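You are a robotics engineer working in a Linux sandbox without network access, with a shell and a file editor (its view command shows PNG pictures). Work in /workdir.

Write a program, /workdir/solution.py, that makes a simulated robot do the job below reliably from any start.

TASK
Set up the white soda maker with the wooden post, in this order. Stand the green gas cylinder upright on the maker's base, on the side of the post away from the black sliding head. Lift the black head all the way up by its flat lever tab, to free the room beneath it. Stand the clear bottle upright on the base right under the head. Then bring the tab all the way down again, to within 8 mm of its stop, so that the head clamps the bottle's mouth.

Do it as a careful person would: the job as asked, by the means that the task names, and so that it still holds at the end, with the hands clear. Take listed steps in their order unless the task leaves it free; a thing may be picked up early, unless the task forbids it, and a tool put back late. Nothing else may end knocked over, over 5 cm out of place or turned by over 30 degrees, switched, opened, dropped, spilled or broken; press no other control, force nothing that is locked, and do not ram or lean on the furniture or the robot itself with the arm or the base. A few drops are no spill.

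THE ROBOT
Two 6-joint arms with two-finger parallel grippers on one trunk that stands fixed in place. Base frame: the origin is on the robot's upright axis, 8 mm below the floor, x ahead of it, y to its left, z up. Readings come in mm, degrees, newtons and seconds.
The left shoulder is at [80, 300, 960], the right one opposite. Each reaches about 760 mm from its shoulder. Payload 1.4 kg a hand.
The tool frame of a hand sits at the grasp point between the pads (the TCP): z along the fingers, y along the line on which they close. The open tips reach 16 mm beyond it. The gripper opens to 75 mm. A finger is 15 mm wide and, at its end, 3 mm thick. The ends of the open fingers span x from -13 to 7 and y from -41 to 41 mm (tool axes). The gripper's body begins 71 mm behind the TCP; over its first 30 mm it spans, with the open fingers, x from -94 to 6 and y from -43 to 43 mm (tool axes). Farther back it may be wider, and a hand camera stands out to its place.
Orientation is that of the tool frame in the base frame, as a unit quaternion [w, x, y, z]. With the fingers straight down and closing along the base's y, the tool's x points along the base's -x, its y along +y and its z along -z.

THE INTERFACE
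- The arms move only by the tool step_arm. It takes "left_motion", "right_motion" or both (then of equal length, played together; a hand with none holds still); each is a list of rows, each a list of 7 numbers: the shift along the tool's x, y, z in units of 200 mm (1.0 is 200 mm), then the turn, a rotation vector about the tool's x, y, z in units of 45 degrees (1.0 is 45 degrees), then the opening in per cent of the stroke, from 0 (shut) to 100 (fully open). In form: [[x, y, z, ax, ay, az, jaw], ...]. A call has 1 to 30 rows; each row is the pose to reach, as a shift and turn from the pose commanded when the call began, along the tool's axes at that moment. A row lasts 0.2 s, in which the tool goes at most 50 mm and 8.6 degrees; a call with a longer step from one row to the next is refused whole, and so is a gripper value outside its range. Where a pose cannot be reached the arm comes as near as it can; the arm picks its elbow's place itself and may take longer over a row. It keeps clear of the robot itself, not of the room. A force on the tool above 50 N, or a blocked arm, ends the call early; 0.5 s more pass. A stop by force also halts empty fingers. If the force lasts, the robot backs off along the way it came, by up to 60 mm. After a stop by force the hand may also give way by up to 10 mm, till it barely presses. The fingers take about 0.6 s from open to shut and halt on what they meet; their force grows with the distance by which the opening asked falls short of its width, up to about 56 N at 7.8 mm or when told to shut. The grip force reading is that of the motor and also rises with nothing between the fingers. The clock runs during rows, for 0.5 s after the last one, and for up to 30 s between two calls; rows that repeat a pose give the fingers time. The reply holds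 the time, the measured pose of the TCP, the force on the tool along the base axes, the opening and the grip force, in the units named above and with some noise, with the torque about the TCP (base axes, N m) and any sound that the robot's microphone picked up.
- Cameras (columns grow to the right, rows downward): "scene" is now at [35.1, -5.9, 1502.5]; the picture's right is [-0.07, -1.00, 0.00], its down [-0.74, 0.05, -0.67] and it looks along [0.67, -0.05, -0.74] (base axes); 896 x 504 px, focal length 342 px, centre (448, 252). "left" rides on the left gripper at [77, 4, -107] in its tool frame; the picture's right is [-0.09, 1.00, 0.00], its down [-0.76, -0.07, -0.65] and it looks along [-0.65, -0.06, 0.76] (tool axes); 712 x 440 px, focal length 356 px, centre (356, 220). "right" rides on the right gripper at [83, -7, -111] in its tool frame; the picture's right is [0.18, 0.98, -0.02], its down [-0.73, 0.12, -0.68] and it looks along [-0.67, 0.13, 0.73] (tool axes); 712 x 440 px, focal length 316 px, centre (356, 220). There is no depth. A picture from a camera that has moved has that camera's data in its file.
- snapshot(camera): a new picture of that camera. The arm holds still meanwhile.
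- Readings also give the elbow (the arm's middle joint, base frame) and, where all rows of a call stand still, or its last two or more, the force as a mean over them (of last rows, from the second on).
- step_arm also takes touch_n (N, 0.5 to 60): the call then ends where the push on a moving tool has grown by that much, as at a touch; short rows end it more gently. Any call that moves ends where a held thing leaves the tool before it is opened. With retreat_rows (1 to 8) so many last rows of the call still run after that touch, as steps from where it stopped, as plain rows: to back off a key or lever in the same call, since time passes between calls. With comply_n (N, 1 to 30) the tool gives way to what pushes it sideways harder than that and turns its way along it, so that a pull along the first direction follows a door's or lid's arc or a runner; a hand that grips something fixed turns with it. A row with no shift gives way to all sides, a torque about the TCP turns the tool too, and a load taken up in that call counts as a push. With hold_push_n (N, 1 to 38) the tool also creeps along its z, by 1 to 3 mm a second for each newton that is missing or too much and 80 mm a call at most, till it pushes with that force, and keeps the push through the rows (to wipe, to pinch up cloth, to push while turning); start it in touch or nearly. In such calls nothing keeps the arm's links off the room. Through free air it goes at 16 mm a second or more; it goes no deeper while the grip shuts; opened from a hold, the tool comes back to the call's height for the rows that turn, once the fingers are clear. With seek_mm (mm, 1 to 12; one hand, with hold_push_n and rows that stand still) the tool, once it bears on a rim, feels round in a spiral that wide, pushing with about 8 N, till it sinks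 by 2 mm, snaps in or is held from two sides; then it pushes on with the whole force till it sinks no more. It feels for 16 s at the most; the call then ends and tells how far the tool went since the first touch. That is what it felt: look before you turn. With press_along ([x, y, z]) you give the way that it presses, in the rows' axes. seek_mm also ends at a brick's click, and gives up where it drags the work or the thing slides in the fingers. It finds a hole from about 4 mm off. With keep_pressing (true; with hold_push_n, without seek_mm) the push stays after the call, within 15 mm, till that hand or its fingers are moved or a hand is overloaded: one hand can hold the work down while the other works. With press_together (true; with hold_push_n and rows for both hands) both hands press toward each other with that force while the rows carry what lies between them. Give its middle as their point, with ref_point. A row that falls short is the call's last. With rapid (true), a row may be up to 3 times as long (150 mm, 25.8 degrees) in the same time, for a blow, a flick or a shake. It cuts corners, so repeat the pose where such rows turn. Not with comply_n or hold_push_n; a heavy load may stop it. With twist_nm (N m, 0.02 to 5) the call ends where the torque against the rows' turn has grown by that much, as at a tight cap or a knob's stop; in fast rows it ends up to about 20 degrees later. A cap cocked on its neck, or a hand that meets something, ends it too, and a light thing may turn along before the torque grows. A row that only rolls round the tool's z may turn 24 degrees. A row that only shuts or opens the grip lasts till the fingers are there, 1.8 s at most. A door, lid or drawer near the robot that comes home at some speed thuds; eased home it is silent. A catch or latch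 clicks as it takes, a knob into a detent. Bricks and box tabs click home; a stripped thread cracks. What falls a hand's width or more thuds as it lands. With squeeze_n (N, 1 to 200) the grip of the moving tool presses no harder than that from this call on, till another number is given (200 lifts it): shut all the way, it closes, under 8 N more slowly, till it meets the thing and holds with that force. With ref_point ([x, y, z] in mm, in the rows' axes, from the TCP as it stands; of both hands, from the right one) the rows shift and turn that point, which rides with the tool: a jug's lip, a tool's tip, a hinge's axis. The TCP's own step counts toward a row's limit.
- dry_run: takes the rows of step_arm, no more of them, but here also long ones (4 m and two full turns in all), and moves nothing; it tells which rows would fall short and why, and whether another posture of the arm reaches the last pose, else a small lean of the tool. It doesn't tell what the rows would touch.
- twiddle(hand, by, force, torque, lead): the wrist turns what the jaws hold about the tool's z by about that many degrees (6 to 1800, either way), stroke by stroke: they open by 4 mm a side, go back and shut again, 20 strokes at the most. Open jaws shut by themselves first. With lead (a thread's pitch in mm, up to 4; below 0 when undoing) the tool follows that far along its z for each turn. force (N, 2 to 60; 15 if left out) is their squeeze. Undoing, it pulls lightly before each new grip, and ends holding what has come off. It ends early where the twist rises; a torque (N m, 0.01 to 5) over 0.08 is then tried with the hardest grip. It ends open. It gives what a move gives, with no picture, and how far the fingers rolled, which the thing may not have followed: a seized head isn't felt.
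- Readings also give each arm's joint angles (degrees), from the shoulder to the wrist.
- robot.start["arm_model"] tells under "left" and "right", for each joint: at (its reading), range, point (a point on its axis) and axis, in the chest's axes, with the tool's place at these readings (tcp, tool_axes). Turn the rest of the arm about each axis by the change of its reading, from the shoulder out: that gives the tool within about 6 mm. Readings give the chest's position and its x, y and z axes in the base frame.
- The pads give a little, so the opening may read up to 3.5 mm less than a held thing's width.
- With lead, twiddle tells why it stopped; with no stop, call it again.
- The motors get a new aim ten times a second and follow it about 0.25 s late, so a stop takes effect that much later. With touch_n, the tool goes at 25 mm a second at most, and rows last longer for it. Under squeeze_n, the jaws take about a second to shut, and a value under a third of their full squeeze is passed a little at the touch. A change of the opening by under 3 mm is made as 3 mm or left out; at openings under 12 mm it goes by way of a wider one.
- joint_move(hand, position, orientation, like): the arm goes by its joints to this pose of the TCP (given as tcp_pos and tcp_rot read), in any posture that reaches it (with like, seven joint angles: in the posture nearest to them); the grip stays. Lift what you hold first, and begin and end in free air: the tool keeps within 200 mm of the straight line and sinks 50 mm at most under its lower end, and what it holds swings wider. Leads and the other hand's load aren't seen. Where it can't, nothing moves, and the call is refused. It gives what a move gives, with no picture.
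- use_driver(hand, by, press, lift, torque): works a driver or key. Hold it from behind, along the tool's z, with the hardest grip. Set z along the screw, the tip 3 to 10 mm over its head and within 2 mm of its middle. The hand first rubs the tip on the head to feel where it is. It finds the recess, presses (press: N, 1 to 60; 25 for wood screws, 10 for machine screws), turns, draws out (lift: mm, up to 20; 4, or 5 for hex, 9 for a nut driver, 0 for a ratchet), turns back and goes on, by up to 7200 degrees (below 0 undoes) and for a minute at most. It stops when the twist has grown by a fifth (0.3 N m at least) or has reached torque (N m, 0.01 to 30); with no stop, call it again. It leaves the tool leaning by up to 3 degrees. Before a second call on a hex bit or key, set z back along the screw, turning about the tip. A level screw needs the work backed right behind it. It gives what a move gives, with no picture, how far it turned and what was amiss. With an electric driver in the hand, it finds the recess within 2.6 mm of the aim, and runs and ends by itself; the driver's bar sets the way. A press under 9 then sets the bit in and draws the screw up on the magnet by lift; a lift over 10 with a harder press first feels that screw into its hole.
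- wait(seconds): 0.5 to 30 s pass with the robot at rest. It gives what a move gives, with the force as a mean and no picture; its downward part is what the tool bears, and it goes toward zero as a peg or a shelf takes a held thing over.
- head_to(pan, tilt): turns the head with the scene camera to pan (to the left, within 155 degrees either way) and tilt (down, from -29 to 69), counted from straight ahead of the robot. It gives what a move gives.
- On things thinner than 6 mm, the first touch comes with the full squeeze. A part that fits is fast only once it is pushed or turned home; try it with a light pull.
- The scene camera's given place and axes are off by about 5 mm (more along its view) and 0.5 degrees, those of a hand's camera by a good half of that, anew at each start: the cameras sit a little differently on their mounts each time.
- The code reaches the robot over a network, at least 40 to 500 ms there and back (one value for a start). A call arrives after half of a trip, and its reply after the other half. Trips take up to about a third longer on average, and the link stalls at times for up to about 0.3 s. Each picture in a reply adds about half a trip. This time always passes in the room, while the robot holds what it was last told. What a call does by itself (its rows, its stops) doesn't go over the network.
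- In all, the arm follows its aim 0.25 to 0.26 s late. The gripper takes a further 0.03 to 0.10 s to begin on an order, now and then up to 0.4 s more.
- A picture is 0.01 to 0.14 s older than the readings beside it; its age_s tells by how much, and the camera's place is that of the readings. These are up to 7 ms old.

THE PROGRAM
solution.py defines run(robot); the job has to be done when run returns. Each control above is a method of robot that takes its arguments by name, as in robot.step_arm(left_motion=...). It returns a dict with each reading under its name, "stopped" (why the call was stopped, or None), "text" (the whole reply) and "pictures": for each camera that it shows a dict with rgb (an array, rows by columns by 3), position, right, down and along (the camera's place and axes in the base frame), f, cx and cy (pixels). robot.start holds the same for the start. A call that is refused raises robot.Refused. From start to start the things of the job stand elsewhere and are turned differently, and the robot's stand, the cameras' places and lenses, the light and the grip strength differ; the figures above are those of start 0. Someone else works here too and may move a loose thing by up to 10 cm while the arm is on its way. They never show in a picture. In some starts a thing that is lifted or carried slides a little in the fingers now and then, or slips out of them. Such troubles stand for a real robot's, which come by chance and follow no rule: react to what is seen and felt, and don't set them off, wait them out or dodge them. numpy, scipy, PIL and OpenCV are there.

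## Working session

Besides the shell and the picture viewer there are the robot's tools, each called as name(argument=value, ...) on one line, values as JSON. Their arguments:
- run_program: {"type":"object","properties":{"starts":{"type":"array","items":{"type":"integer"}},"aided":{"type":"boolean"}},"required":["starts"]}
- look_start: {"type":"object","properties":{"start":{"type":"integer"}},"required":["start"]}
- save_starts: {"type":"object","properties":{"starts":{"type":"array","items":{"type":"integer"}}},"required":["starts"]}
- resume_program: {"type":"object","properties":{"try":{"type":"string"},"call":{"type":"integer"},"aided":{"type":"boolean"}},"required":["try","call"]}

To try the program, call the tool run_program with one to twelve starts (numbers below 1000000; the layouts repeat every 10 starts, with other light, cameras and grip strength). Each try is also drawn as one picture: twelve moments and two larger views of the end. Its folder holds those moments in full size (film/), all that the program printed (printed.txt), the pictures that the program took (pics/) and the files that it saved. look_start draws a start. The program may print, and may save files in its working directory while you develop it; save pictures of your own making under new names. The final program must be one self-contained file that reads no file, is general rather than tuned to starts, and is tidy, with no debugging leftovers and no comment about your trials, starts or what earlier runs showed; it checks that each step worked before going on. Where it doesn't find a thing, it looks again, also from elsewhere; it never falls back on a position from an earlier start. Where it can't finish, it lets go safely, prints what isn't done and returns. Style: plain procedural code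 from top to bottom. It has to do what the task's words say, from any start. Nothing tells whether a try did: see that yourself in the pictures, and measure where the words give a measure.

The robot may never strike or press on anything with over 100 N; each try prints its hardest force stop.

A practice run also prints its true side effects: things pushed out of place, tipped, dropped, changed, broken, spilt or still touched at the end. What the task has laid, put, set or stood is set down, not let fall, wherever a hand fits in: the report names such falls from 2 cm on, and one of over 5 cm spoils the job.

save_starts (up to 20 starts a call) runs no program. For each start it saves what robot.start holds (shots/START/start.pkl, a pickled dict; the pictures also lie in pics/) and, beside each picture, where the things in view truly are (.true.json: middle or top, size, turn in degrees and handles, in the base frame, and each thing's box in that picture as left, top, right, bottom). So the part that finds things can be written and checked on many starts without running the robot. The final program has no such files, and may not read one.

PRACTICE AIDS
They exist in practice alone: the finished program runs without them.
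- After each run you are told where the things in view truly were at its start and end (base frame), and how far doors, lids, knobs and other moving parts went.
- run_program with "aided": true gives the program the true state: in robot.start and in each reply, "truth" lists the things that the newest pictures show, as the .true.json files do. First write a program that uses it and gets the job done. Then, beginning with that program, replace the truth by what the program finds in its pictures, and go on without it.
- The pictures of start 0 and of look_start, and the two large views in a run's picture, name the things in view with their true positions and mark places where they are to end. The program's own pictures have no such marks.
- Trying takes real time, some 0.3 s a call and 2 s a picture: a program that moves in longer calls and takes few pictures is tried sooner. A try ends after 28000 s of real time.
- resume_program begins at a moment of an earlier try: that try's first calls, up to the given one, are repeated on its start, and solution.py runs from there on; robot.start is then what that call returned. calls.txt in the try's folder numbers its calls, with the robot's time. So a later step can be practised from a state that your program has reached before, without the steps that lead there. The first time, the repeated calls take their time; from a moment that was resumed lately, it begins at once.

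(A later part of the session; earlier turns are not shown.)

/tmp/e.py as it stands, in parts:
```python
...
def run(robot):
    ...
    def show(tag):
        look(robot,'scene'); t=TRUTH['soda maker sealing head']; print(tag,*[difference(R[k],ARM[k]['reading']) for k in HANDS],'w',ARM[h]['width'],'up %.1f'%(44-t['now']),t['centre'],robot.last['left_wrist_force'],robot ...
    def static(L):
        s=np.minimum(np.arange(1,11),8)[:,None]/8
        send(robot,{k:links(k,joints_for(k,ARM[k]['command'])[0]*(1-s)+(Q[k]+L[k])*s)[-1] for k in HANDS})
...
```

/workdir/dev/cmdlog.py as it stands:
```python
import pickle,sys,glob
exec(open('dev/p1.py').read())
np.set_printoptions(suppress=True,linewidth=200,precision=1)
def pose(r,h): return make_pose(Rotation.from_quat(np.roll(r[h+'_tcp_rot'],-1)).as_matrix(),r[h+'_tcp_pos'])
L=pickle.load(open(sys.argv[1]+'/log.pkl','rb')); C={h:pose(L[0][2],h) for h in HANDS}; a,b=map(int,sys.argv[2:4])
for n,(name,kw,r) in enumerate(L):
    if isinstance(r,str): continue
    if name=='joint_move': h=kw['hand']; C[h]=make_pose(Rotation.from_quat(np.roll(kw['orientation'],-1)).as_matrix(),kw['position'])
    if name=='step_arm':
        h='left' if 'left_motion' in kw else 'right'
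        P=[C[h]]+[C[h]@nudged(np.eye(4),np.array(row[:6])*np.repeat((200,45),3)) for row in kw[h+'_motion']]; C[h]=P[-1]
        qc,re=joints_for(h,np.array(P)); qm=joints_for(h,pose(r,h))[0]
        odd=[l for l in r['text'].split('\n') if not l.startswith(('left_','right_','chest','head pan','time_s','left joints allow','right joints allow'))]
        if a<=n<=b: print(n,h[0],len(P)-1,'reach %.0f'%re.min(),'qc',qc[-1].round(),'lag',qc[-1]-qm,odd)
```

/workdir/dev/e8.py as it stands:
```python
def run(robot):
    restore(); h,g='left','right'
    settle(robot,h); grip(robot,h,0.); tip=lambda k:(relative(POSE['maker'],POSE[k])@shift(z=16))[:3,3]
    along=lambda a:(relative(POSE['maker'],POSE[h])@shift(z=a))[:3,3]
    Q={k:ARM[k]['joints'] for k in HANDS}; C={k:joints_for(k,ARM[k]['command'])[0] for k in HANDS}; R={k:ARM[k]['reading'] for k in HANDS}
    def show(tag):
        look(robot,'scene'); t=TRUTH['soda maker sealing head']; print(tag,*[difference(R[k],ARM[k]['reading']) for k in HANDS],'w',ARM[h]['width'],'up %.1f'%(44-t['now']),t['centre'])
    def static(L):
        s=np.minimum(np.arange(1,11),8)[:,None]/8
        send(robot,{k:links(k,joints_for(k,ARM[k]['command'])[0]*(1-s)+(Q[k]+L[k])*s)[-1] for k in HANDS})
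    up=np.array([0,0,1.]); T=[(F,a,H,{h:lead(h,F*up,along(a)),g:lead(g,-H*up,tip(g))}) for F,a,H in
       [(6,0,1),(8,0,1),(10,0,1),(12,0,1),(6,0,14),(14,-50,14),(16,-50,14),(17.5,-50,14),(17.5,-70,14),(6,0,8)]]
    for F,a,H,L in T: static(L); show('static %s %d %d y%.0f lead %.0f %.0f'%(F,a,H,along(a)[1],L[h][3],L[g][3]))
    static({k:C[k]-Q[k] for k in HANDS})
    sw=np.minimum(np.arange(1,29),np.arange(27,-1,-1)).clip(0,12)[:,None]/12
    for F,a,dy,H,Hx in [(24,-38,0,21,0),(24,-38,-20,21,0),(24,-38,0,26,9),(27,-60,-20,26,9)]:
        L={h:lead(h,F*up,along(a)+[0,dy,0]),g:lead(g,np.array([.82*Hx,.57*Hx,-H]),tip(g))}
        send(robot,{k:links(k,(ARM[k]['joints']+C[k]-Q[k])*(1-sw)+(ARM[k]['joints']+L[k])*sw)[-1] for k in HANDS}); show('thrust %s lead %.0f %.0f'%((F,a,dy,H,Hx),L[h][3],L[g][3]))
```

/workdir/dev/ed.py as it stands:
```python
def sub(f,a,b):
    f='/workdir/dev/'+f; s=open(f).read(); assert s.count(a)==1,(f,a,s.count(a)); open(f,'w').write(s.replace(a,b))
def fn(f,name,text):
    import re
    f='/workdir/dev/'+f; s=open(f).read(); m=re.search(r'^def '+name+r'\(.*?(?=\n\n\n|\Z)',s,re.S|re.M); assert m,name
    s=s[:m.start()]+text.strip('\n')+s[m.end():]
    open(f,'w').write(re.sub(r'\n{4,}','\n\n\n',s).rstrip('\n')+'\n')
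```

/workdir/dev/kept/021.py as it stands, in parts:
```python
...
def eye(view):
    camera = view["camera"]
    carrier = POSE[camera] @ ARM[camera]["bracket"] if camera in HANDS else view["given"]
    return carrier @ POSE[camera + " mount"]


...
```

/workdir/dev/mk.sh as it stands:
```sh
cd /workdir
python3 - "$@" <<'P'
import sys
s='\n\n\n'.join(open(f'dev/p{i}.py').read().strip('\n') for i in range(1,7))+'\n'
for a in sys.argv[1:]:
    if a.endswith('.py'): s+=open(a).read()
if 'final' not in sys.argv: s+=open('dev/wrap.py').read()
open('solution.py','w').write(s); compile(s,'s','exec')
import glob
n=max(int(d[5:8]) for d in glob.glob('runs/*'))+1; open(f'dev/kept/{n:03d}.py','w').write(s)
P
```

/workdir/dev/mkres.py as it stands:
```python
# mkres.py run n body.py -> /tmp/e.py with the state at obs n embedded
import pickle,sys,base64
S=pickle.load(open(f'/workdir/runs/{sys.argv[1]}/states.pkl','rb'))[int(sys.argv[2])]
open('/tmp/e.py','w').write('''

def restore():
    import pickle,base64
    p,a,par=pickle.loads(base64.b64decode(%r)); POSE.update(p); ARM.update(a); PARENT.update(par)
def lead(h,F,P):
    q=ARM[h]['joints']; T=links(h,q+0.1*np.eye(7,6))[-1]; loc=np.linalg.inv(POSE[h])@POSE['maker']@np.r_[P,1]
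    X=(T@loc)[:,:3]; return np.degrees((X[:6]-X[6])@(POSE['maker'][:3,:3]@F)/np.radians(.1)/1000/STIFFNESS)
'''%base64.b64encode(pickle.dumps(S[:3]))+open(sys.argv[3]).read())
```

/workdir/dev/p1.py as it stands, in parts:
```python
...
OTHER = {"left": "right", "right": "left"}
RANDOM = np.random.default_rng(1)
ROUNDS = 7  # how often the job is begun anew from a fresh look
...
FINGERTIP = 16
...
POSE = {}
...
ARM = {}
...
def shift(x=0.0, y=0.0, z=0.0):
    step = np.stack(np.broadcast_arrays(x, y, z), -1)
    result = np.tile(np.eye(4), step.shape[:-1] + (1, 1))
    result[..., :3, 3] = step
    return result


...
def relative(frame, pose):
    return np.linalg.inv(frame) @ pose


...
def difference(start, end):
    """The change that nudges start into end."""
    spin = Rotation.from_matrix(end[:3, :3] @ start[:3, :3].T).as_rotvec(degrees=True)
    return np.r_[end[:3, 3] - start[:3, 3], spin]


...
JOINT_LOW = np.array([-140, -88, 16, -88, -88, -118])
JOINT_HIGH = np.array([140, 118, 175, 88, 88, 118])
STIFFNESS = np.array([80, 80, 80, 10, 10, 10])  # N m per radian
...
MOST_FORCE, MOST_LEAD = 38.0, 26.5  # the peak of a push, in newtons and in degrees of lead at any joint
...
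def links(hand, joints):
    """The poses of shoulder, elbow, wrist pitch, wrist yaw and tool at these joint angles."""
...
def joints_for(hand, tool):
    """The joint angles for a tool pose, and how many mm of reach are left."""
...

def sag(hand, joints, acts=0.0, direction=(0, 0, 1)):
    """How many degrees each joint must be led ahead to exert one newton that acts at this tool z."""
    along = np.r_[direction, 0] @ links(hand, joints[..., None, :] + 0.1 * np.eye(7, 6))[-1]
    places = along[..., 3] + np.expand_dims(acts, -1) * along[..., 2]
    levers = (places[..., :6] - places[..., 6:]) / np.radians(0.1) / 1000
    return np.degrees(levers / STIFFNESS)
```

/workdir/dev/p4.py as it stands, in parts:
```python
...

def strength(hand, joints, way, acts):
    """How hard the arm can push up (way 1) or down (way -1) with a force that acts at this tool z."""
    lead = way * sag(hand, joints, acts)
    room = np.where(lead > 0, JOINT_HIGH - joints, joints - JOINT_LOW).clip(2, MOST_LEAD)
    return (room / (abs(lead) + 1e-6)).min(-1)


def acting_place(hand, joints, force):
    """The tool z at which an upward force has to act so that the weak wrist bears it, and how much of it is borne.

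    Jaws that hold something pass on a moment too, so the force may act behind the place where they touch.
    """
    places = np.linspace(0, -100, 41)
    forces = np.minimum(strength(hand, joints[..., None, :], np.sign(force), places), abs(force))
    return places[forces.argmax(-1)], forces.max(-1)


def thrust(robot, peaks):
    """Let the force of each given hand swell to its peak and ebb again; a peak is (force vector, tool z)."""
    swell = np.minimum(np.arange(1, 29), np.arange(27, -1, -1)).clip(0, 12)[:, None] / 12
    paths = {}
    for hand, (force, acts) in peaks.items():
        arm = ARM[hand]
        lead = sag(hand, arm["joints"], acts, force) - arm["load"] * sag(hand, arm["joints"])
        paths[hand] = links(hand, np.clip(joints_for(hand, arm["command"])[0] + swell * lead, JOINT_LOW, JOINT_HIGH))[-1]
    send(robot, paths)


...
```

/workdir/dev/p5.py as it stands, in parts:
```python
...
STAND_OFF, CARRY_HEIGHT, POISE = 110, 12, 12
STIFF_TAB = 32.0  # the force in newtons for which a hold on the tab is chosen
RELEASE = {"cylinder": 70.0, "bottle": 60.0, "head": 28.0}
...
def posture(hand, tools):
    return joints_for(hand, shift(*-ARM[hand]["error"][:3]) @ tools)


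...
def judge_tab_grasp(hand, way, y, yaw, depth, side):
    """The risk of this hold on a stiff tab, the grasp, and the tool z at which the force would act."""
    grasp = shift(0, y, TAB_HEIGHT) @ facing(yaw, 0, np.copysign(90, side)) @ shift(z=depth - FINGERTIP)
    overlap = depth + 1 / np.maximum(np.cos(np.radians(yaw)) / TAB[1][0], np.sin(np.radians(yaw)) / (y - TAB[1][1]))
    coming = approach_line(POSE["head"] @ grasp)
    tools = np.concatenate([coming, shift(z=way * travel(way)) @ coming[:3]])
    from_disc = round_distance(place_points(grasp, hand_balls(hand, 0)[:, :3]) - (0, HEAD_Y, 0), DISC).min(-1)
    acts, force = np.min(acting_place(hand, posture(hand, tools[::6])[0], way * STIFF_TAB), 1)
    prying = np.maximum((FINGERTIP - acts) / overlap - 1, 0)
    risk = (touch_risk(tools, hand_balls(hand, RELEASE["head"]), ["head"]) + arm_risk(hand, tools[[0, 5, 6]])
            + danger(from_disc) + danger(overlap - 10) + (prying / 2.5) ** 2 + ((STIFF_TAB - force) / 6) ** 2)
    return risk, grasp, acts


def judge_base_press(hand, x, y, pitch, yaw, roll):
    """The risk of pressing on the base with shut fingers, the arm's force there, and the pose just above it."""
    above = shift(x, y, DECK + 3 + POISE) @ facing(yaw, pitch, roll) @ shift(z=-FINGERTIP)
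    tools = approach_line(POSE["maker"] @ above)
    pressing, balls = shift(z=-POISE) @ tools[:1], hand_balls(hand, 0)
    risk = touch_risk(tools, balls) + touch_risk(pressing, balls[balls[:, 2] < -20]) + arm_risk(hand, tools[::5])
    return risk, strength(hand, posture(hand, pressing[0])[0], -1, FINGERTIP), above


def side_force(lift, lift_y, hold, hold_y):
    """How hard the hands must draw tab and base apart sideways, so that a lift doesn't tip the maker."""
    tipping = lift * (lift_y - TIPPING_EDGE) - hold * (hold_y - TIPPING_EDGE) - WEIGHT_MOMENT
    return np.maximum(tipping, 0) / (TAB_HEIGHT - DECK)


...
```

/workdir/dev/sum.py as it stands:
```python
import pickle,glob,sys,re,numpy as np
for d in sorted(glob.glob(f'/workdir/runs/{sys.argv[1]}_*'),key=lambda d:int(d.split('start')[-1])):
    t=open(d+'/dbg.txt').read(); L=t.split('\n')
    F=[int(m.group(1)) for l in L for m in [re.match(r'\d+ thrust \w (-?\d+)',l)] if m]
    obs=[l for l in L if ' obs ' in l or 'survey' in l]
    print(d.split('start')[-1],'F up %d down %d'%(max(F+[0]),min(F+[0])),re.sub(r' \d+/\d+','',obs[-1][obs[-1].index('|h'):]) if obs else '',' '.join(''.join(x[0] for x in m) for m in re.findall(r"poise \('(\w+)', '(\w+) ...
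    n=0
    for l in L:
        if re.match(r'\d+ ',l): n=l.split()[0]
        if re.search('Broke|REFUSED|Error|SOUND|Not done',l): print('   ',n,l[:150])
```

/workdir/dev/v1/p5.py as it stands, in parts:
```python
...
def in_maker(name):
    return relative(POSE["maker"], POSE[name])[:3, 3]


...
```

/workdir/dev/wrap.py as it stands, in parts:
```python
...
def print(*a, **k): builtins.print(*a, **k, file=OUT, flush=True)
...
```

```bash
cd /workdir; grep -v '^ \|obs\|survey' runs/011_start10/dbg.txt | sed 's/  */ /g' | cut -c1-220 | head -24; python3 dev/cmdlog.py runs/021_start9 118 119;  python3 - <<'P'
import pickle
L=pickle.load(open('/workdir/runs/021_start9/log.pkl','rb')); print(L[121][2]['text'])
P
```

```text
sag [ 0. -4.7 -3.2 -12.1 -1.1 2.2]
push 12 45.6 [ 2.8 4.5 -10.2 1.2 -1.5 0.6] [-5.0, -1.9, 14.4] None []
wait 47.4 [ 2.8 4.5 -10.2 1.2 -1.5 0.6] [-4.6, -2.4, 14.6] None []
still 48.3 [ 2.8 4.5 -10.2 1.2 -1.5 0.6] [-5.0, -2.3, 14.2] None []
swing 49.3 [ 3.9 3.3 0.9 0.9 -0.6 0.4] [-4.3, -1.7, -0.9] None []
30 STOPPED stopped in row 22 (right hand): the arm was blocked (hand on something outside); the commanded pose is now the measured one
push 20 56.0 [ 6. 8. -2.9 5.4 -8.6 1.4] [-12.2, -5.6, 5.1] stopped in row 22 (right hand): the arm was blocked (hand on something outside); the commanded pose is now the measured one ['stops so far: 1', 'stopped in row 2
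wait 57.8 [ 9.7 9.4 -1.7 5.1 -8.3 1.2] [-5.2, -2.6, 0.7] None ['stops so far: 1']
still 58.7 [ 9.7 9.4 -1.7 5.1 -8.3 1.2] [-4.0, -2.0, 0.2] None ['stops so far: 1']
swing 59.7 [ 3.2 2. 1.6 0.8 -0.4 0.1] [4.1, 3.0, -1.9] None []
35 STOPPED stopped in row 14 (right hand): the arm was blocked (hand on something outside); the commanded pose is now the measured one
push 27 64.2 [-6.1 -0.1 -5.5 4.3 -6.5 1.4] [-17.0, -9.2, 3.4] stopped in row 14 (right hand): the arm was blocked (hand on something outside); the commanded pose is now the measured one ['stops so far: 2', 'stopped in ro
wait 65.9 [10.7 7.3 -1.6 5. -7.8 1.2] [-2.6, -0.4, 0.7] None ['stops so far: 2']
still 66.8 [10.7 7.3 -1.6 5. -7.8 1.2] [-1.4, -0.7, 0.2] None ['stops so far: 2']
swing 67.8 [ 4.3 -0.1 1.8 1.1 -0.4 0.2] [-0.7, -1.7, -3.7] None []
40 STOPPED stopped in row 22 (right hand): the arm was blocked (hand on something outside); the commanded pose is now the measured one
push 22 74.3 [ 9.3 3.5 -3. 5.9 -10. 0.5] [-2.7, -1.2, 2.6] stopped in row 22 (right hand): the arm was blocked (hand on something outside); the commanded pose is now the measured one ['stops so far: 3', 'stopped in row 2
wait 76.0 [12.3 4.5 -1.9 5.7 -9.7 0.4] [-2.4, -1.3, 0.5] None ['stops so far: 3']
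left 78.3 [12.2 4.5 -1.9 5.7 -9.7 0.4] [-1.7, -2.1, -0.3] None ['stops so far: 3']
still 79.2 [12.2 4.5 -1.9 5.7 -9.7 0.4] [-1.9, -1.4, -0.1] None ['stops so far: 3']
swing 80.2 [ 4.4 -0.7 1.5 0.6 -0.4 0. ] [-1.6, -0.2, -3.2] None []
118 l 1 reach 83 qc [ -8.  33.  80. -34. -17. -89.] lag [ 0.1 -2.4 -2.2 -5.2 -0.  -0.6] []
119 l 28 reach 68 qc [ -8.  33.  80. -34. -17. -89.] lag [ 0.1 -2.4 -2.2 -5.3 -0.2 -0.5] []
time_s: 196.8
left_tcp_pos: [716.6, 207.6, 1124.0]
left_tcp_rot: [0.542, -0.525, 0.464, -0.465]
left_wrist_force: [1.8, -0.5, -4.6]
left_moment: [-0.18, -0.4, -0.11]
left_grip_width: 11.5
left_gripper_force: 51.0
left_joint angles: [8.4, 35.0, 0.0, 81.6, -27.7, 106.3, 88.8]
left_elbow: [229.1, 275.0, 1176.2]
right_tcp_pos: [650.2, 157.9, 908.7]
right_tcp_rot: [0.375, 0.389, 0.722, 0.433]
right_wrist_force: [4.9, 3.5, 8.5]
right_moment: [0.07, -0.06, -0.02]
right_grip_width: 0.0
right_gripper_force: 35.5
right_joint angles: [38.1, 71.6, 0.0, 41.7, -2.3, 106.2, 83.6]
right_elbow: [273.1, -132.9, 1042.9]
left joints allow a turn about the tool's z of: [200.0, -20.0]
right joints allow a turn about the tool's z of: [30.0, -30.0]
chest position: [-0.2, 0.1, 960.1]
chest axes: [[1.0, 0.0, 0.0002], [0.0, 1.0, 0.0], [-0.0002, 0.0, 1.0]]
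head pan, tilt: [-5.0, 38.0]
```

View /workdir/runs/021_start9/film.png

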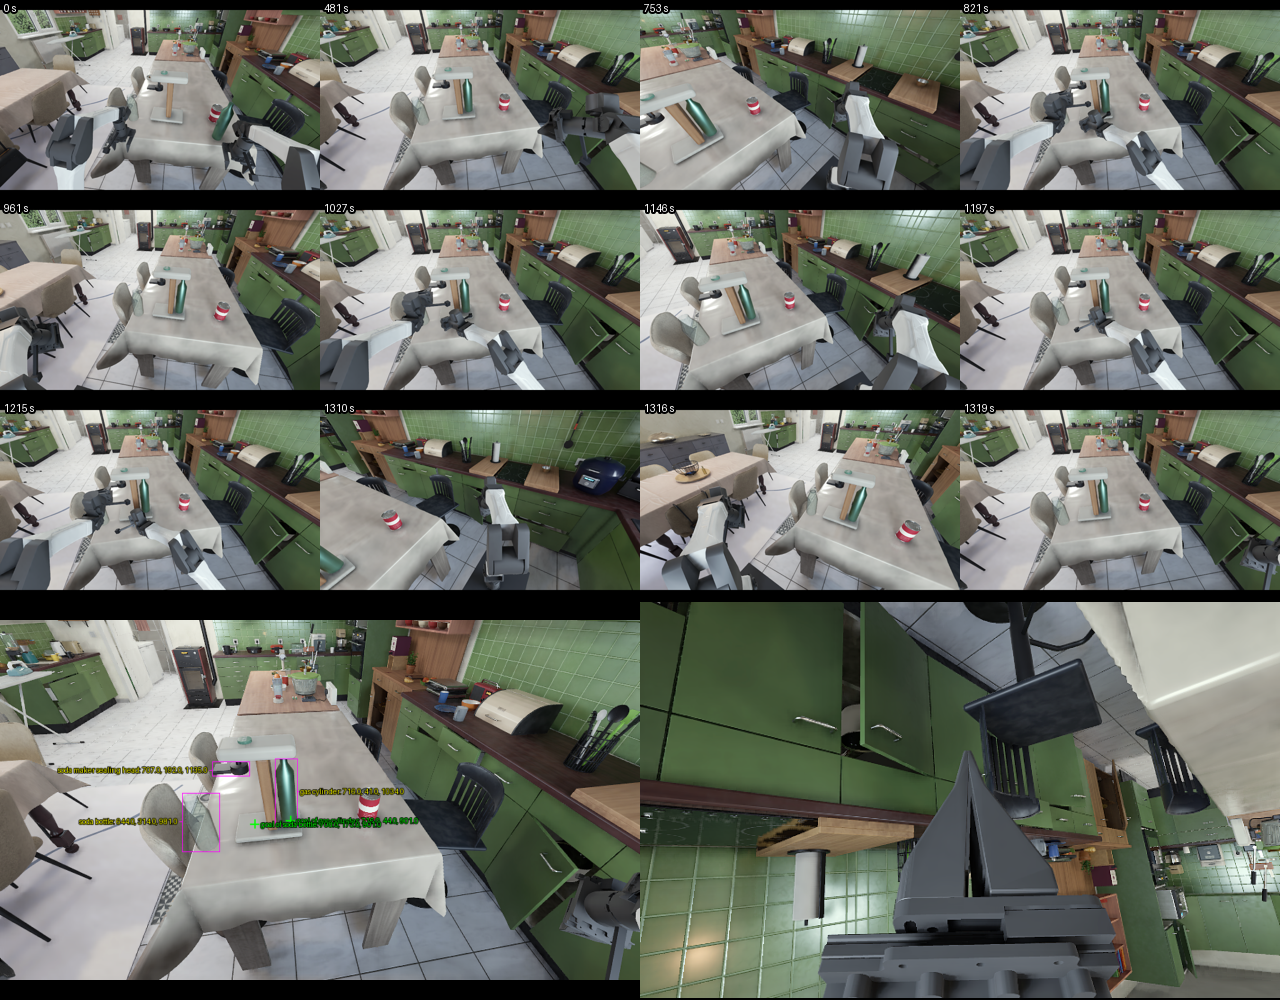

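```bash
cd /workdir; grep survey runs/021_start9/dbg.txt | sed 's/|c[^|]*//'; cd dev; python3 - <<'P'
from ed import *
fn('p4.py','strength','''
def strength(hand, joints, direction, acts=FINGERTIP):
    """How many times this force vector the arm can exert, where it acts at this tool z."""
    lead = sag(hand, joints, direction, acts)
    room = np.where(lead > 0, JOINT_HIGH - joints, joints - JOINT_LOW).clip(2, MOST_LEAD)
    return (room / (abs(lead) + 1e-6)).min(-1)
''')
sub('p1.py','def sag(hand, joints, acts=0.0, direction=(0, 0, 1)):\n    """How many degrees each joint must be led ahead to exert one newton that acts at this tool z."""\n    along = np.r_[direction, 0]','def sag(hand, joints, force=UP, acts=0.0):\n    """How many degrees each joint must be led ahead to exert a force that acts at this tool z."""\n    along = np.r_[force, 0]')
sub('p1.py','RANDOM = ','UP = np.array([0.0, 0.0, 1.0])\nRANDOM = ')
fn('p4.py','acting_place','''
def acting_place(hand, joints, force):
    """The tool z at which a force has to act so that the weak wrist bears it, and the share of it that is borne.

    Jaws that hold something pass on a moment too, so the force may act behind the place where they touch.
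    """
    places = np.linspace(0, -140, 57)
    borne = np.minimum(strength(hand, joints[..., None, :], force, places), 1)
    return places[borne.argmax(-1)], borne.max(-1)
''')
sub('p4.py','sag(hand, arm["joints"], acts, force)','sag(hand, arm["joints"], force, acts)')
sub('p5.py','acts, force = np.min(acting_place(hand, posture(hand, tools[::6])[0], way * STIFF_TAB), 1)','acts, borne = np.min(acting_place(hand, posture(hand, tools[::6])[0], way * STIFF_TAB * UP), 1)')
sub('p5.py','((STIFF_TAB - force) / 6) ** 2','(5 - 5 * borne) ** 2')
sub('p5.py','posture(hand, pressing[0])[0], -1, FINGERTIP)','posture(hand, pressing[0])[0], -UP)')
sub('p5.py','STIFF_TAB = 32.0','STIFF_TAB = 30.0')
fn('p6.py','stroke','''
def stroke(robot, hand, lift):
    """Draw the held tab with this upward force, while the other hand, if it is at the base, balances the maker."""
    helper, joints = OTHER[hand], ARM[hand]["joints"]
    force, peaks = lift * UP, {}
    if ARM[helper]["posted"]:
        lift_y = relative(POSE["maker"], POSE[hand] @ shift(z=acting_place(hand, joints, force)[0]))[1, 3]
        hold = min(1.2 * lift, strength(helper, ARM[helper]["joints"], -UP))
        slant = min(side_force(lift, lift_y, hold, in_maker(helper)[1]) / hold, 0.45) * POSE["maker"][:3, 1]
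        hold = min(hold, strength(helper, ARM[helper]["joints"], -UP - slant))
        peaks[helper] = (-hold * (UP + slant), FINGERTIP)
        force = force + 0.8 * hold * slant
    acts, borne = acting_place(hand, joints, force)
    thrust(robot, {hand: (borne * force, acts), **peaks})
''')
P
cd ..; bash dev/mk.sh
```

```text
18 survey |m[2 1 4 1] |h 0.3 T0.0 |b[-68 235 0]0 d[1 1 0]0
158 survey |m[1 0 4 0] |h 4.5 T4.2 |b[-68 234 0]0 d[2 1 0]0
245 survey |m[2 0 4 0] |h 5.7 T5.4 |b[-69 234 0]0 d[1 1 0]0
324 survey |m[2 1 4 0] |h 6.1 T5.9 |b[-63 224 0]0 d[0 1 0]0
407 survey |m[2 0 4 0] |h 6.9 T6.6 |b[-55 216 0]0 d[2 1 0]0
497 survey |m[2 0 4 0] |h 13.6 T13.1 |b[-57 216 0]0 d[1 0 0]0
587 survey |m[1 0 4 0] |h 16.9 T16.4 |b[-58 215 0]0 d[1 0 0]0
669 survey |m[3 0 4 1] |h 21.1 T20.4 |b[-55 205 0]0 d[2 1 0]0
```

run_program(starts=[9], aided=true)

```text
start 9: the program ran to its end; ended at 495 s after 275 calls; force stops 0; side effects: none; picture: runs/022_start9/film.png
truly, at the start (base frame, mm): gas cylinder middle [585.0, -247.0, 1013.0], turned -11.0 degrees; soda maker gas cylinder bay top [720.0, 12.0, 901.0], turned -179.0 degrees; soda maker sealing head middle [717.0, 161.0, 1115.0], slid to 44.0 (shut 0.0, open 44.0); soda bottle middle [645.0, 314.0, 981.0], turned 94.0 degrees; soda maker bottle stand top [717.0, 142.0, 901.0], turned -179.0 degrees; tin of tomatoes middle [742.0, -255.0, 936.0], turned 34.0 degrees; soda maker middle [719.0, 82.0, 1048.0], turned -179.0 degrees
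truly, at the end (base frame, mm): gas cylinder middle [721.0, 10.0, 1033.0], turned 7.0 degrees; soda maker gas cylinder bay top [721.0, 12.0, 901.0], turned -179.0 degrees; soda maker sealing head middle [719.0, 161.0, 1115.0], slid to 44.0 (shut 0.0, open 44.0); soda bottle middle [721.0, 144.0, 1001.0], turned 94.0 degrees; soda maker bottle stand top [719.0, 142.0, 901.0], turned -179.0 degrees
truly, parts that move: soda maker sealing head slides from 0 (shut) to 44 (open) mm: 44 at the start, -0 to 44 on the way, 44 at the end; soda maker gas button slides from 0 (shut) to 6 (open) mm: -0 at the start, -0 to -0 on the way, -0 at the end
```

```bash
cd /workdir; python3 dev/sum.py 022; for s in 9; do grep -E 'thrust|plan_l|Broke' runs/022_start$s/dbg.txt | sed 's/  */ /g; s/thrust//' | head -36| cut -c1-100; done
```

```text
9 F up 38 down -27 |h 0.1 T0.0 |c[-1 -72 20]0 d[-1 0 0]0 |b[2 61 20]0 d[0 -1 0]0 lu ld
 plan_lifting 1.80 [123. 6.1 18.7 -0.7 -52. 51.1 24.2 31.1 -89.3]
 plan_lifting 525.95 [112. 14.6 -6. 0.3 -39.2 48.2 20.9 4.5 -86. ]
112  l 8 H0 a0 [ 18 125 234] r -10 H-0 a16 [-51 53 21]
114  l 12 H0 a0 [ 18 125 235] r -14 H-0 a16 [-52 53 20]
116  l 16 H0 a0 [ 19 126 235] r -19 H-0 a16 [-52 53 21]
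118  l 19 H0 a-8 [ 18 126 235] r -20 H-0 a16 [-52 53 20]
120  l 23 H1 a-48 [ 19 126 235] r -19 H-2 a16 [-52 53 21]
122  l 27 H4 a-78 [ 19 126 235] r -19 H-5 a16 [-52 53 20]
124  l 30 H6 a-100 [ 19 125 237] r -18 H-8 a16 [-51 51 21]
126  l 34 H6 a-118 [ 20 124 241] r -18 H-8 a16 [-50 49 21]
128  l 38 H6 a-130 [ 20 124 244] r -18 H-8 a16 [-50 49 21]
130  l 38 H6 a-130 [ 21 124 248] r -18 H-8 a16 [-50 48 21]
132  l 38 H6 a-130 [ 21 124 250] r -18 H-8 a16 [-49 48 20]
134  l 38 H6 a-130 [ 21 123 253] r -18 H-8 a16 [-49 47 21]
136  l 38 H6 a-130 [ 21 125 258] r -18 H-8 a16 [-50 48 21]
138  l 38 H6 a-130 [ 21 122 263] r -18 H-8 a16 [-49 46 20]
140  l 38 H6 a-130 [ 21 123 267] r -18 H-8 a16 [-48 46 20]
142  l 38 H6 a-130 [ 21 123 269] r -18 H-8 a16 [-49 46 20]
144  l 38 H6 a-130 [ 21 124 276] r -18 H-8 a16 [-48 45 21]
146  l 38 H6 a-130 [ 20 125 279] r -18 H-8 a16 [-49 46 21]
148  l 38 H6 a-130 [ 21 125 279] r -18 H-8 a16 [-49 46 21]
150  l 38 H6 a-130 [ 21 125 279] r -18 H-8 a16 [-48 46 20]
 plan_lowering 0.16 [118.9 -40.5 -1.6 -0.7]
 plan_lowering 615.63 [112. 14.4 -6. 0.6]
230  l -8 H-0 a0 [ -1 120 278]
232  l -12 H-0 a0 [ -1 120 277]
234  l -16 H-0 a0 [ -1 120 277]
236  l -19 H-0 a0 [ -1 120 275]
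238  l -23 H-0 a0 [ -1 120 264]
240  l -23 H-0 a0 [ -1 120 258]
242  l -23 H-0 a0 [ -1 120 251]
244  l -23 H-0 a0 [ -1 120 246]
246  l -23 H-0 a0 [ -1 121 239]
248  l -23 H-0 a0 [ -1 121 235]
250  l -27 H-0 a0 [ -1 120 234]
252  l -27 H-0 a0 [ -1 121 234]
```

```bash
cd /workdir; export OMP_NUM_THREADS=1; grep obs runs/022_start9/dbg.txt | awk '$1>98 && $1<112' | cut -c1-90; python3 - <<'P'
s=open('dev/e8.py').read()
s=s[:s.index("    up=np.array")].replace("difference(R[k],ARM[k]['reading'])","difference(R[k],ARM[k]['reading'])[1:5]")+'''    D=strength(g,Q[g],-UP)*18/26.5; print('C-Q',C[h]-Q[h],C[g]-Q[g],ARM[h]['lag'].tolist(),'D',D)
    for F in (0,8,14,20,24,28,31,34,37,40,20,0):
        A=np.linspace(0,-220,111); a=A[(abs(sag(h,Q[h][None],UP*F,A)[:,3])<17.5).argmax()]
        static({h:C[h]-Q[h]+sag(h,Q[h],UP*F,a),g:C[g]-Q[g]+sag(g,Q[g],-UP*D,16)+8*sag(g,Q[g])}); r=robot.last
        q=ARM[h]['joints']; T=links(h,q+0.1*np.eye(7,6))[-1]; J=np.array([difference(T[6],t) for t in T[:6]])/np.radians(.1)*np.repeat((1e-3,np.pi/180),3)
        tau=-J@np.r_[r['left_wrist_force'],r['left_moment']]
        show('F%d a%d read%s spring%s'%(F,a,tau[1:4],(np.radians(joints_for(h,ARM[h]['command'])[0]-q)*STIFFNESS)[1:4]))
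'''
open('dev/e9.py','w').write(s)
P
n=$(grep obs runs/022_start9/dbg.txt | awk '$1<112 {n=$1} END {print n}'); echo $n; python3 dev/mkres.py 022_start9 $n dev/e9.py; bash dev/mk.sh /tmp/e.py
```

```text
101 obs l e[2.1 2.7 0.6 -0.2 1.3 -1.1] miss[-1 0 0] L0.0 w28 |m 78/90[1 1 4 0] |h 89/89 -0
104 obs l e[2.2 -0. -0. 0.2 1. -1.3] miss[0 -1 0] L0.0 w28 |m 80/85[1 1 4 0] |h 85/90 -0.3
108 obs l e[2.9 -0.7 -0.5 0.1 1.2 -1.3] miss[0 0 1] L0.0 w28 |m 81/90[1 1 4 0] |h 81/91 -0
108
```

resume_program(try="022_start9", call=108, aided=true)

```text
start 9: the program ran to its end; ended at 162 s after 12 calls; force stops 0; side effects: soda maker head is still touched; picture: runs/023_start9/film.png
truly, at the start (base frame, mm): gas cylinder middle [585.0, -247.0, 1013.0], turned -11.0 degrees; soda maker gas cylinder bay top [720.0, 12.0, 901.0], turned -179.0 degrees; soda maker sealing head middle [717.0, 161.0, 1115.0], slid to 44.0 (shut 0.0, open 44.0); soda bottle middle [645.0, 314.0, 981.0], turned 94.0 degrees; soda maker bottle stand top [717.0, 142.0, 901.0], turned -179.0 degrees; tin of tomatoes middle [742.0, -255.0, 936.0], turned 34.0 degrees; soda maker middle [719.0, 82.0, 1048.0], turned -179.0 degrees
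truly, at the end (base frame, mm): gas cylinder middle [720.0, 10.0, 1034.0], turned 8.0 degrees; soda maker gas cylinder bay top [720.0, 13.0, 901.0], turned -178.0 degrees; soda maker sealing head middle [716.0, 162.0, 1115.0], slid to 43.7 (shut 0.0, open 44.0); soda bottle middle [645.0, 314.0, 981.0], turned 94.0 degrees; soda maker gas button middle [718.0, 113.0, 1221.0], slid to -0.0 (shut 0.0, open 6.0); soda maker middle [718.0, 83.0, 1049.0], turned -178.0 degrees; tin of tomatoes middle [742.0, -255.0, 936.0], turned 34.0 degrees
truly, parts that move: soda maker sealing head slides from 0 (shut) to 44 (open) mm: 44 at the start, 43.7 to 44 on the way, 43.7 at the end; soda maker gas button slides from 0 (shut) to 6 (open) mm: -0 at the start, -0 to -0 on the way, -0 at the end
```

```bash
cd /workdir; cat runs/023*/dbg.txt | grep -v '^  ' | sed 's/  */ /g; s/\(\.[0-9]\)[0-9]*/\1/g' | cut -c1-200
```

```text
C-Q [ 0.3 0.9 -0.7 0.3 0.1 0. ] [-0.4 5.3 2.3 11.1 -1.2 1.8] [[-0.1, -0.5, -0.8, -0.3, -0.3, -0.2], [0.2, 0.9, 0.4, 0.6, 0.2, 0.2]] D 13.5
F0 a0 read[ 0.7 -0.4 -0. ] spring[ 1.3 -1. 0.1] [0.1 0. 0. 0. ] [ 0.7 -4.7 -0.2 0.5] w 11.5 up 0.0 [717.0, 161.0, 1115.0]
F8 a0 read[-4.1 -4.3 -2.1] spring[-3.5 -4.9 -1.8] [ 0.2 4.8 -0.2 -0.7] [ 0.7 -4.7 -0.2 0.5] w 11.5 up 0.0 [717.0, 161.0, 1115.0]
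F14 a-30 read[-6.4 -6.6 -3.1] spring[-6.8 -7.2 -2.9] [ 0.5 7.8 -0.3 -1.1] [ 0.6 -4.7 -0.3 0.5] w 11.5 up 0.1 [717.0, 161.0, 1115.0]
F20 a-98 read[-9.6 -8.8 -4.1] spring[-9. -8.2 -3. ] [ 0.3 9.8 -0.4 -0.9] [ 0.6 -4.6 -0.3 0.5] w 11.5 up 0.2 [717.0, 161.0, 1115.0]
10 STOPPED stopped in row 10 (left hand): the arm was blocked; the commanded pose is now the measured one
^^^^^^^^^^^^^^^^^^^^^^^^^^^^^^^^^^^^^^^^^^^^^^^^^^^^^
RuntimeError: stopped in row 10 (left hand): the arm was blocked; the commanded pose is now the measured one
```

```bash
cd /workdir; bash dev/mk.sh; cat >> dev/sum.py <<'P'
    for blk in t.split('== poise')[1:]:
        S=re.findall(r'thrust \w (-?\d+) H-?\d+ a(-?\d+) \[\s*-?\d+\s+\d+\s+(\d+)',blk)
        if S: print('     ',blk[3],'a'+S[-1][1],' '.join('%s:%d'%(b[0],abs(int(b[2])-int(a[2]))) for a,b in zip(S,S[1:]) if abs(int(b[2])-int(S[0][2]))>1))
P
```

```text
(no output)
```

run_program(starts=[8,1,2,3,5,106,119], aided=true)

```text
start 8: the program ran to its end; ended at 190 s after 149 calls; force stops 0; side effects: soda maker cylinder tipped; picture: runs/024_start8/film.png
truly, at the start (base frame, mm): gas cylinder middle [613.0, -166.0, 1018.0], turned -65.0 degrees; soda maker gas cylinder bay top [674.0, 24.0, 906.0], turned -174.0 degrees; soda maker sealing head middle [660.0, 172.0, 1120.0], slid to 44.0 (shut 0.0, open 44.0); soda bottle middle [500.0, 212.0, 986.0], turned 176.0 degrees; soda maker bottle stand top [662.0, 153.0, 906.0], turned -174.0 degrees; tin of beetroot middle [770.0, -254.0, 941.0], turned 155.0 degrees; muscade spice jar middle [719.0, 323.0, 932.0], turned -137.0 degrees
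truly, at the end (base frame, mm): gas cylinder middle [769.0, -109.0, 915.0], turned 125.0 degrees; soda maker gas cylinder bay top [673.0, 28.0, 906.0], turned -173.0 degrees; soda maker sealing head middle [656.0, 176.0, 1120.0], slid to 44.0 (shut 0.0, open 44.0); soda bottle middle [500.0, 212.0, 986.0], turned 176.0 degrees; soda maker bottle stand top [658.0, 157.0, 906.0], turned -173.0 degrees
truly, parts that move: soda maker sealing head slides from 0 (shut) to 44 (open) mm: 44 at the start, 44 to 44 on the way, 44 at the end; soda maker gas button slides from 0 (shut) to 6 (open) mm: -0 at the start, -0 to -0 on the way, -0 at the end

start 1: the program ran to its end; ended at 498 s after 268 calls; force stops 0; side effects: none; picture: runs/024_start1/film.png
truly, at the start (base frame, mm): gas cylinder middle [621.0, -129.0, 1022.0], turned -151.0 degrees; soda maker gas cylinder bay top [762.0, -82.0, 910.0], turned -159.0 degrees; soda maker sealing head middle [710.0, 57.0, 1124.0], slid to 44.0 (shut 0.0, open 44.0); soda bottle middle [551.0, 133.0, 990.0], turned -40.0 degrees; soda maker bottle stand top [716.0, 39.0, 910.0], turned -159.0 degrees
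truly, at the end (base frame, mm): gas cylinder middle [764.0, -82.0, 1042.0], turned -150.0 degrees; soda maker gas cylinder bay top [764.0, -80.0, 910.0], turned -159.0 degrees; soda maker sealing head middle [712.0, 60.0, 1124.0], slid to 44.0 (shut 0.0, open 44.0); soda bottle middle [721.0, 45.0, 1010.0], turned -22.0 degrees; soda maker bottle stand top [718.0, 42.0, 910.0], turned -159.0 degrees
truly, parts that move: soda maker sealing head slides from 0 (shut) to 44 (open) mm: 44 at the start, -0 to 44 on the way, 44 at the end; soda maker gas button slides from 0 (shut) to 6 (open) mm: -0 at the start, -0 to -0 on the way, -0 at the end

start 2: the program ran to its end; ended at 406 s after 249 calls; force stops 0; side effects: none; picture: runs/024_start2/film.png
truly, at the start (base frame, mm): gas cylinder middle [577.0, -262.0, 1013.0], turned -79.0 degrees; soda maker gas cylinder bay top [651.0, -39.0, 900.0], turned -163.0 degrees; soda maker sealing head middle [608.0, 104.0, 1114.0], slid to 44.0 (shut 0.0, open 44.0); soda bottle middle [516.0, 332.0, 980.0], turned 132.0 degrees; soda maker bottle stand top [614.0, 86.0, 900.0], turned -163.0 degrees; can of lager middle [792.0, -237.0, 955.0], turned 157.0 degrees; soda maker middle [631.0, 28.0, 1048.0], turned -163.0 degrees
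truly, at the end (base frame, mm): gas cylinder middle [653.0, -40.0, 1033.0], turned -43.0 degrees; soda maker gas cylinder bay top [651.0, -39.0, 900.0], turned -163.0 degrees; soda maker sealing head middle [609.0, 104.0, 1114.0], slid to 44.0 (shut 0.0, open 44.0); soda bottle middle [616.0, 86.0, 1000.0], turned 113.0 degrees; soda maker bottle stand top [614.0, 85.0, 900.0], turned -163.0 degrees
truly, parts that move: soda maker sealing head slides from 0 (shut) to 44 (open) mm: 44 at the start, -0 to 44 on the way, 44 at the end; soda maker gas button slides from 0 (shut) to 6 (open) mm: -0 at the start, -0 to -0 on the way, -0 at the end

start 3: the program ran to its end; ended at 555 s after 319 calls; force stops 0; side effects: none; picture: runs/024_start3/film.png
truly, at the start (base frame, mm): gas cylinder middle [704.0, -235.0, 1016.0], turned 87.0 degrees; soda maker gas cylinder bay top [707.0, -6.0, 904.0], turned -176.0 degrees; soda maker sealing head middle [695.0, 143.0, 1118.0], slid to 44.0 (shut 0.0, open 44.0); soda bottle middle [515.0, 351.0, 984.0], turned 152.0 degrees; soda maker bottle stand top [697.0, 124.0, 904.0], turned -176.0 degrees; mayonnaise jar middle [562.0, -164.0, 947.0], turned 169.0 degrees; lid middle [562.0, -164.0, 1005.0], turned 169.0 degrees
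truly, at the end (base frame, mm): gas cylinder middle [709.0, -14.0, 1036.0], turned 59.0 degrees; soda maker gas cylinder bay top [707.0, -9.0, 904.0], turned -176.0 degrees; soda maker sealing head middle [697.0, 140.0, 1118.0], slid to 44.0 (shut 0.0, open 44.0); soda bottle middle [702.0, 120.0, 1004.0], turned 167.0 degrees; soda maker bottle stand top [698.0, 121.0, 904.0], turned -176.0 degrees
truly, parts that move: soda maker sealing head slides from 0 (shut) to 44 (open) mm: 44 at the start, -0 to 44 on the way, 44 at the end; soda maker gas button slides from 0 (shut) to 6 (open) mm: -0 at the start, -0 to -0 on the way, -0 at the end

start 5: the program ran to its end; ended at 624 s after 404 calls; force stops 1, the hardest at 50 N; side effects: none; picture: runs/024_start5/film.png
truly, at the start (base frame, mm): gas cylinder middle [680.0, -354.0, 1020.0], turned -15.0 degrees; soda maker gas cylinder bay top [674.0, -222.0, 908.0], turned 175.0 degrees; soda maker sealing head middle [688.0, -74.0, 1122.0], slid to 44.0 (shut 0.0, open 44.0); soda bottle middle [647.0, 132.0, 988.0], turned 92.0 degrees; soda maker bottle stand top [686.0, -93.0, 908.0], turned 175.0 degrees; soda maker middle [681.0, -152.0, 1055.0], turned 175.0 degrees
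truly, at the end (base frame, mm): gas cylinder middle [693.0, -194.0, 1040.0], turned -5.0 degrees; soda maker gas cylinder bay top [693.0, -193.0, 908.0], turned 155.0 degrees; soda maker sealing head middle [756.0, -58.0, 1165.0], slid to 0.5 (shut 0.0, open 44.0); soda bottle middle [754.0, -78.0, 1008.0], turned 34.0 degrees; soda maker bottle stand top [748.0, -75.0, 908.0], turned 155.0 degrees
truly, parts that move: soda maker sealing head slides from 0 (shut) to 44 (open) mm: 44 at the start, 0.4 to 44 on the way, 0.5 at the end; soda maker gas button slides from 0 (shut) to 6 (open) mm: -0 at the start, -0 to -0 on the way, -0 at the end

start 106: the program ran to its end; ended at 422 s after 250 calls; force stops 0; side effects: none; picture: runs/024_start106/film.png
truly, at the start (base frame, mm): gas cylinder middle [638.0, -476.0, 1009.0], turned -72.0 degrees; soda maker gas cylinder bay top [663.0, -271.0, 896.0], turned 176.0 degrees; soda maker sealing head middle [673.0, -122.0, 1110.0], slid to 44.0 (shut 0.0, open 44.0); soda bottle middle [520.0, -21.0, 976.0], turned -134.0 degrees; soda maker bottle stand top [672.0, -141.0, 896.0], turned 176.0 degrees; soda maker middle [667.0, -201.0, 1044.0], turned 176.0 degrees; soda maker gas button middle [670.0, -171.0, 1216.0], slid to -0.0 (shut 0.0, open 6.0)
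truly, at the end (base frame, mm): gas cylinder middle [665.0, -271.0, 1029.0], turned -37.0 degrees; soda maker gas cylinder bay top [664.0, -270.0, 896.0], turned 176.0 degrees; soda maker sealing head middle [673.0, -122.0, 1110.0], slid to 44.0 (shut 0.0, open 44.0); soda bottle middle [673.0, -141.0, 996.0], turned -151.0 degrees; soda maker bottle stand top [672.0, -141.0, 896.0], turned 176.0 degrees
truly, parts that move: soda maker sealing head slides from 0 (shut) to 44 (open) mm: 44 at the start, -0 to 44 on the way, 44 at the end; soda maker gas button slides from 0 (shut) to 6 (open) mm: -0 at the start, -0 to -0 on the way, -0 at the end

start 119: the program ran to its end; ended at 395 s after 251 calls; force stops 0; side effects: none; picture: runs/024_start119/film.png
truly, at the start (base frame, mm): gas cylinder middle [585.0, -247.0, 1013.0], turned -11.0 degrees; soda maker gas cylinder bay top [720.0, 12.0, 901.0], turned -179.0 degrees; soda maker sealing head middle [717.0, 161.0, 1115.0], slid to 44.0 (shut 0.0, open 44.0); soda bottle middle [645.0, 314.0, 981.0], turned 94.0 degrees; soda maker bottle stand top [717.0, 142.0, 901.0], turned -179.0 degrees; tin of tomatoes middle [742.0, -255.0, 936.0], turned 34.0 degrees; soda maker middle [719.0, 82.0, 1048.0], turned -179.0 degrees
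truly, at the end (base frame, mm): gas cylinder middle [723.0, 12.0, 1033.0], turned 6.0 degrees; soda maker gas cylinder bay top [720.0, 15.0, 901.0], turned -178.0 degrees; soda maker sealing head middle [715.0, 164.0, 1115.0], slid to 44.0 (shut 0.0, open 44.0); soda bottle middle [718.0, 145.0, 1001.0], turned 94.0 degrees; soda maker bottle stand top [716.0, 145.0, 901.0], turned -178.0 degrees
truly, parts that move: soda maker sealing head slides from 0 (shut) to 44 (open) mm: 44 at the start, -0 to 44 on the way, 44 at the end; soda maker gas button slides from 0 (shut) to 6 (open) mm: -0 at the start, -0 to -0 on the way, -0 at the end
```

```bash
cd /workdir; python3 dev/sum.py 024
```

```text
1 F up 30 down -23 |h -0.3 T0.0 |c[0 -73 20]0 d[1 0 0]0 |b[4 61 20]0 d[0 0 0]0 lu ld
      l a-25 23:9 23:7 23:5 27:20 27:2 30:1 30:0
      l a0 -19:3 -23:15 -23:19 -23:6 -23:0 -23:0
2 F up 27 down -19 |h 0.1 T0.0 |c[1 -71 20]0 d[1 -1 0]0 |b[3 59 20]0 d[1 -1 0]0 lu ld
      l a-75 23:4 27:10 27:10 27:10 27:9 27:0 27:1
      l a0 -19:9 -19:14 -19:14 -19:6 -19:1 -19:0
3 F up 38 down -30 |h 0.0 T0.0 |c[1 -76 20]0 d[0 0 0]0 |b[4 58 20]0 d[0 0 0]0 lu ld
    48 Broke off: stopped in row 4 (right hand): the held thing left the tool; the commanded pose is now the measured one.
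      l a-128 23:1 27:0 30:1 34:2 38:5 38:5 38:5 38:3 38:2 38:3 38:0 38:2 38:2 38:3 38:2 38:3 38:5 38:0
      l a-2 -19:1 -23:4 -27:22 -27:16 -27:1 -30:0 -30:0
5 F up 30 down 0 |h 44.3 T43.5 |c[-1 -71 20]0 d[-1 0 0]0 |b[8 60 20]0 d[2 1 0]0 lu lu ld ld ld
    108 Broke off: the head is not where it was.
    201 Broke off: stopped in row 14 (left hand): the force on the tool passed its limit at 50 N (the readings are from after the stop); the commanded pose is
    296 Broke off: the head is not where it was.
    321 Broke off: the head is not where it was.
    358 Broke off: the head is not where it was.
    376 Broke off: neither hand has room for it.
    390 Broke off: neither hand has room for it.
    404 Not done: stand the bottle under the head; bring the head down on the bottle.
      l a-140 27:1 30:5 30:9 30:19 30:11 24:4 25:1 24:1
8 F up 0 down 0 |h -0.5 T0.0 |c[-90 -247 0]0 d[2 -1 1]0 |b[-156 134 0]0 d[-1 -2 0]0 
    48 Broke off: stopped in row 5 (right hand): the held thing left the tool; the commanded pose is now the measured one.
    95 Broke off: stopped in row 1 (right hand): the arm was blocked; the commanded pose is now the measured one.
    95 Broke off: the right hand is held up.
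    95 Broke off: the right hand is held up.
    95 Broke off: the right hand is held up.
    95 Broke off: the right hand is held up.
    95 Broke off: the cylinder is not to be seen.
    95 Broke off: the cylinder is not to be seen.
    95 Not done: stand the gas cylinder on the base; lift the head; stand the bottle under the head; bring the head down on the bottle.
106 F up 34 down -23 |h -0.3 T0.0 |c[1 -70 20]0 d[-2 0 -1]0 |b[3 59 20]0 d[2 -1 0]0 lu rd
      l a-100 27:4 30:7 30:5 34:6 34:12 34:7 34:1 34:0
      r a0 -19:1 -23:8 -23:9 -23:8 -23:10 -23:7 -23:0 -23:0
119 F up 16 down -16 |h 0.2 T0.0 |c[2 -73 20]0 d[-1 1 0]0 |b[3 61 20]0 d[1 1 0]0 lu ld
      l a0 16:10 16:10 16:10 16:12 16:1 16:0
      l a0 -12:11 -12:5 -12:8 -12:8 -12:9 -12:0 -16:1 -16:1
```

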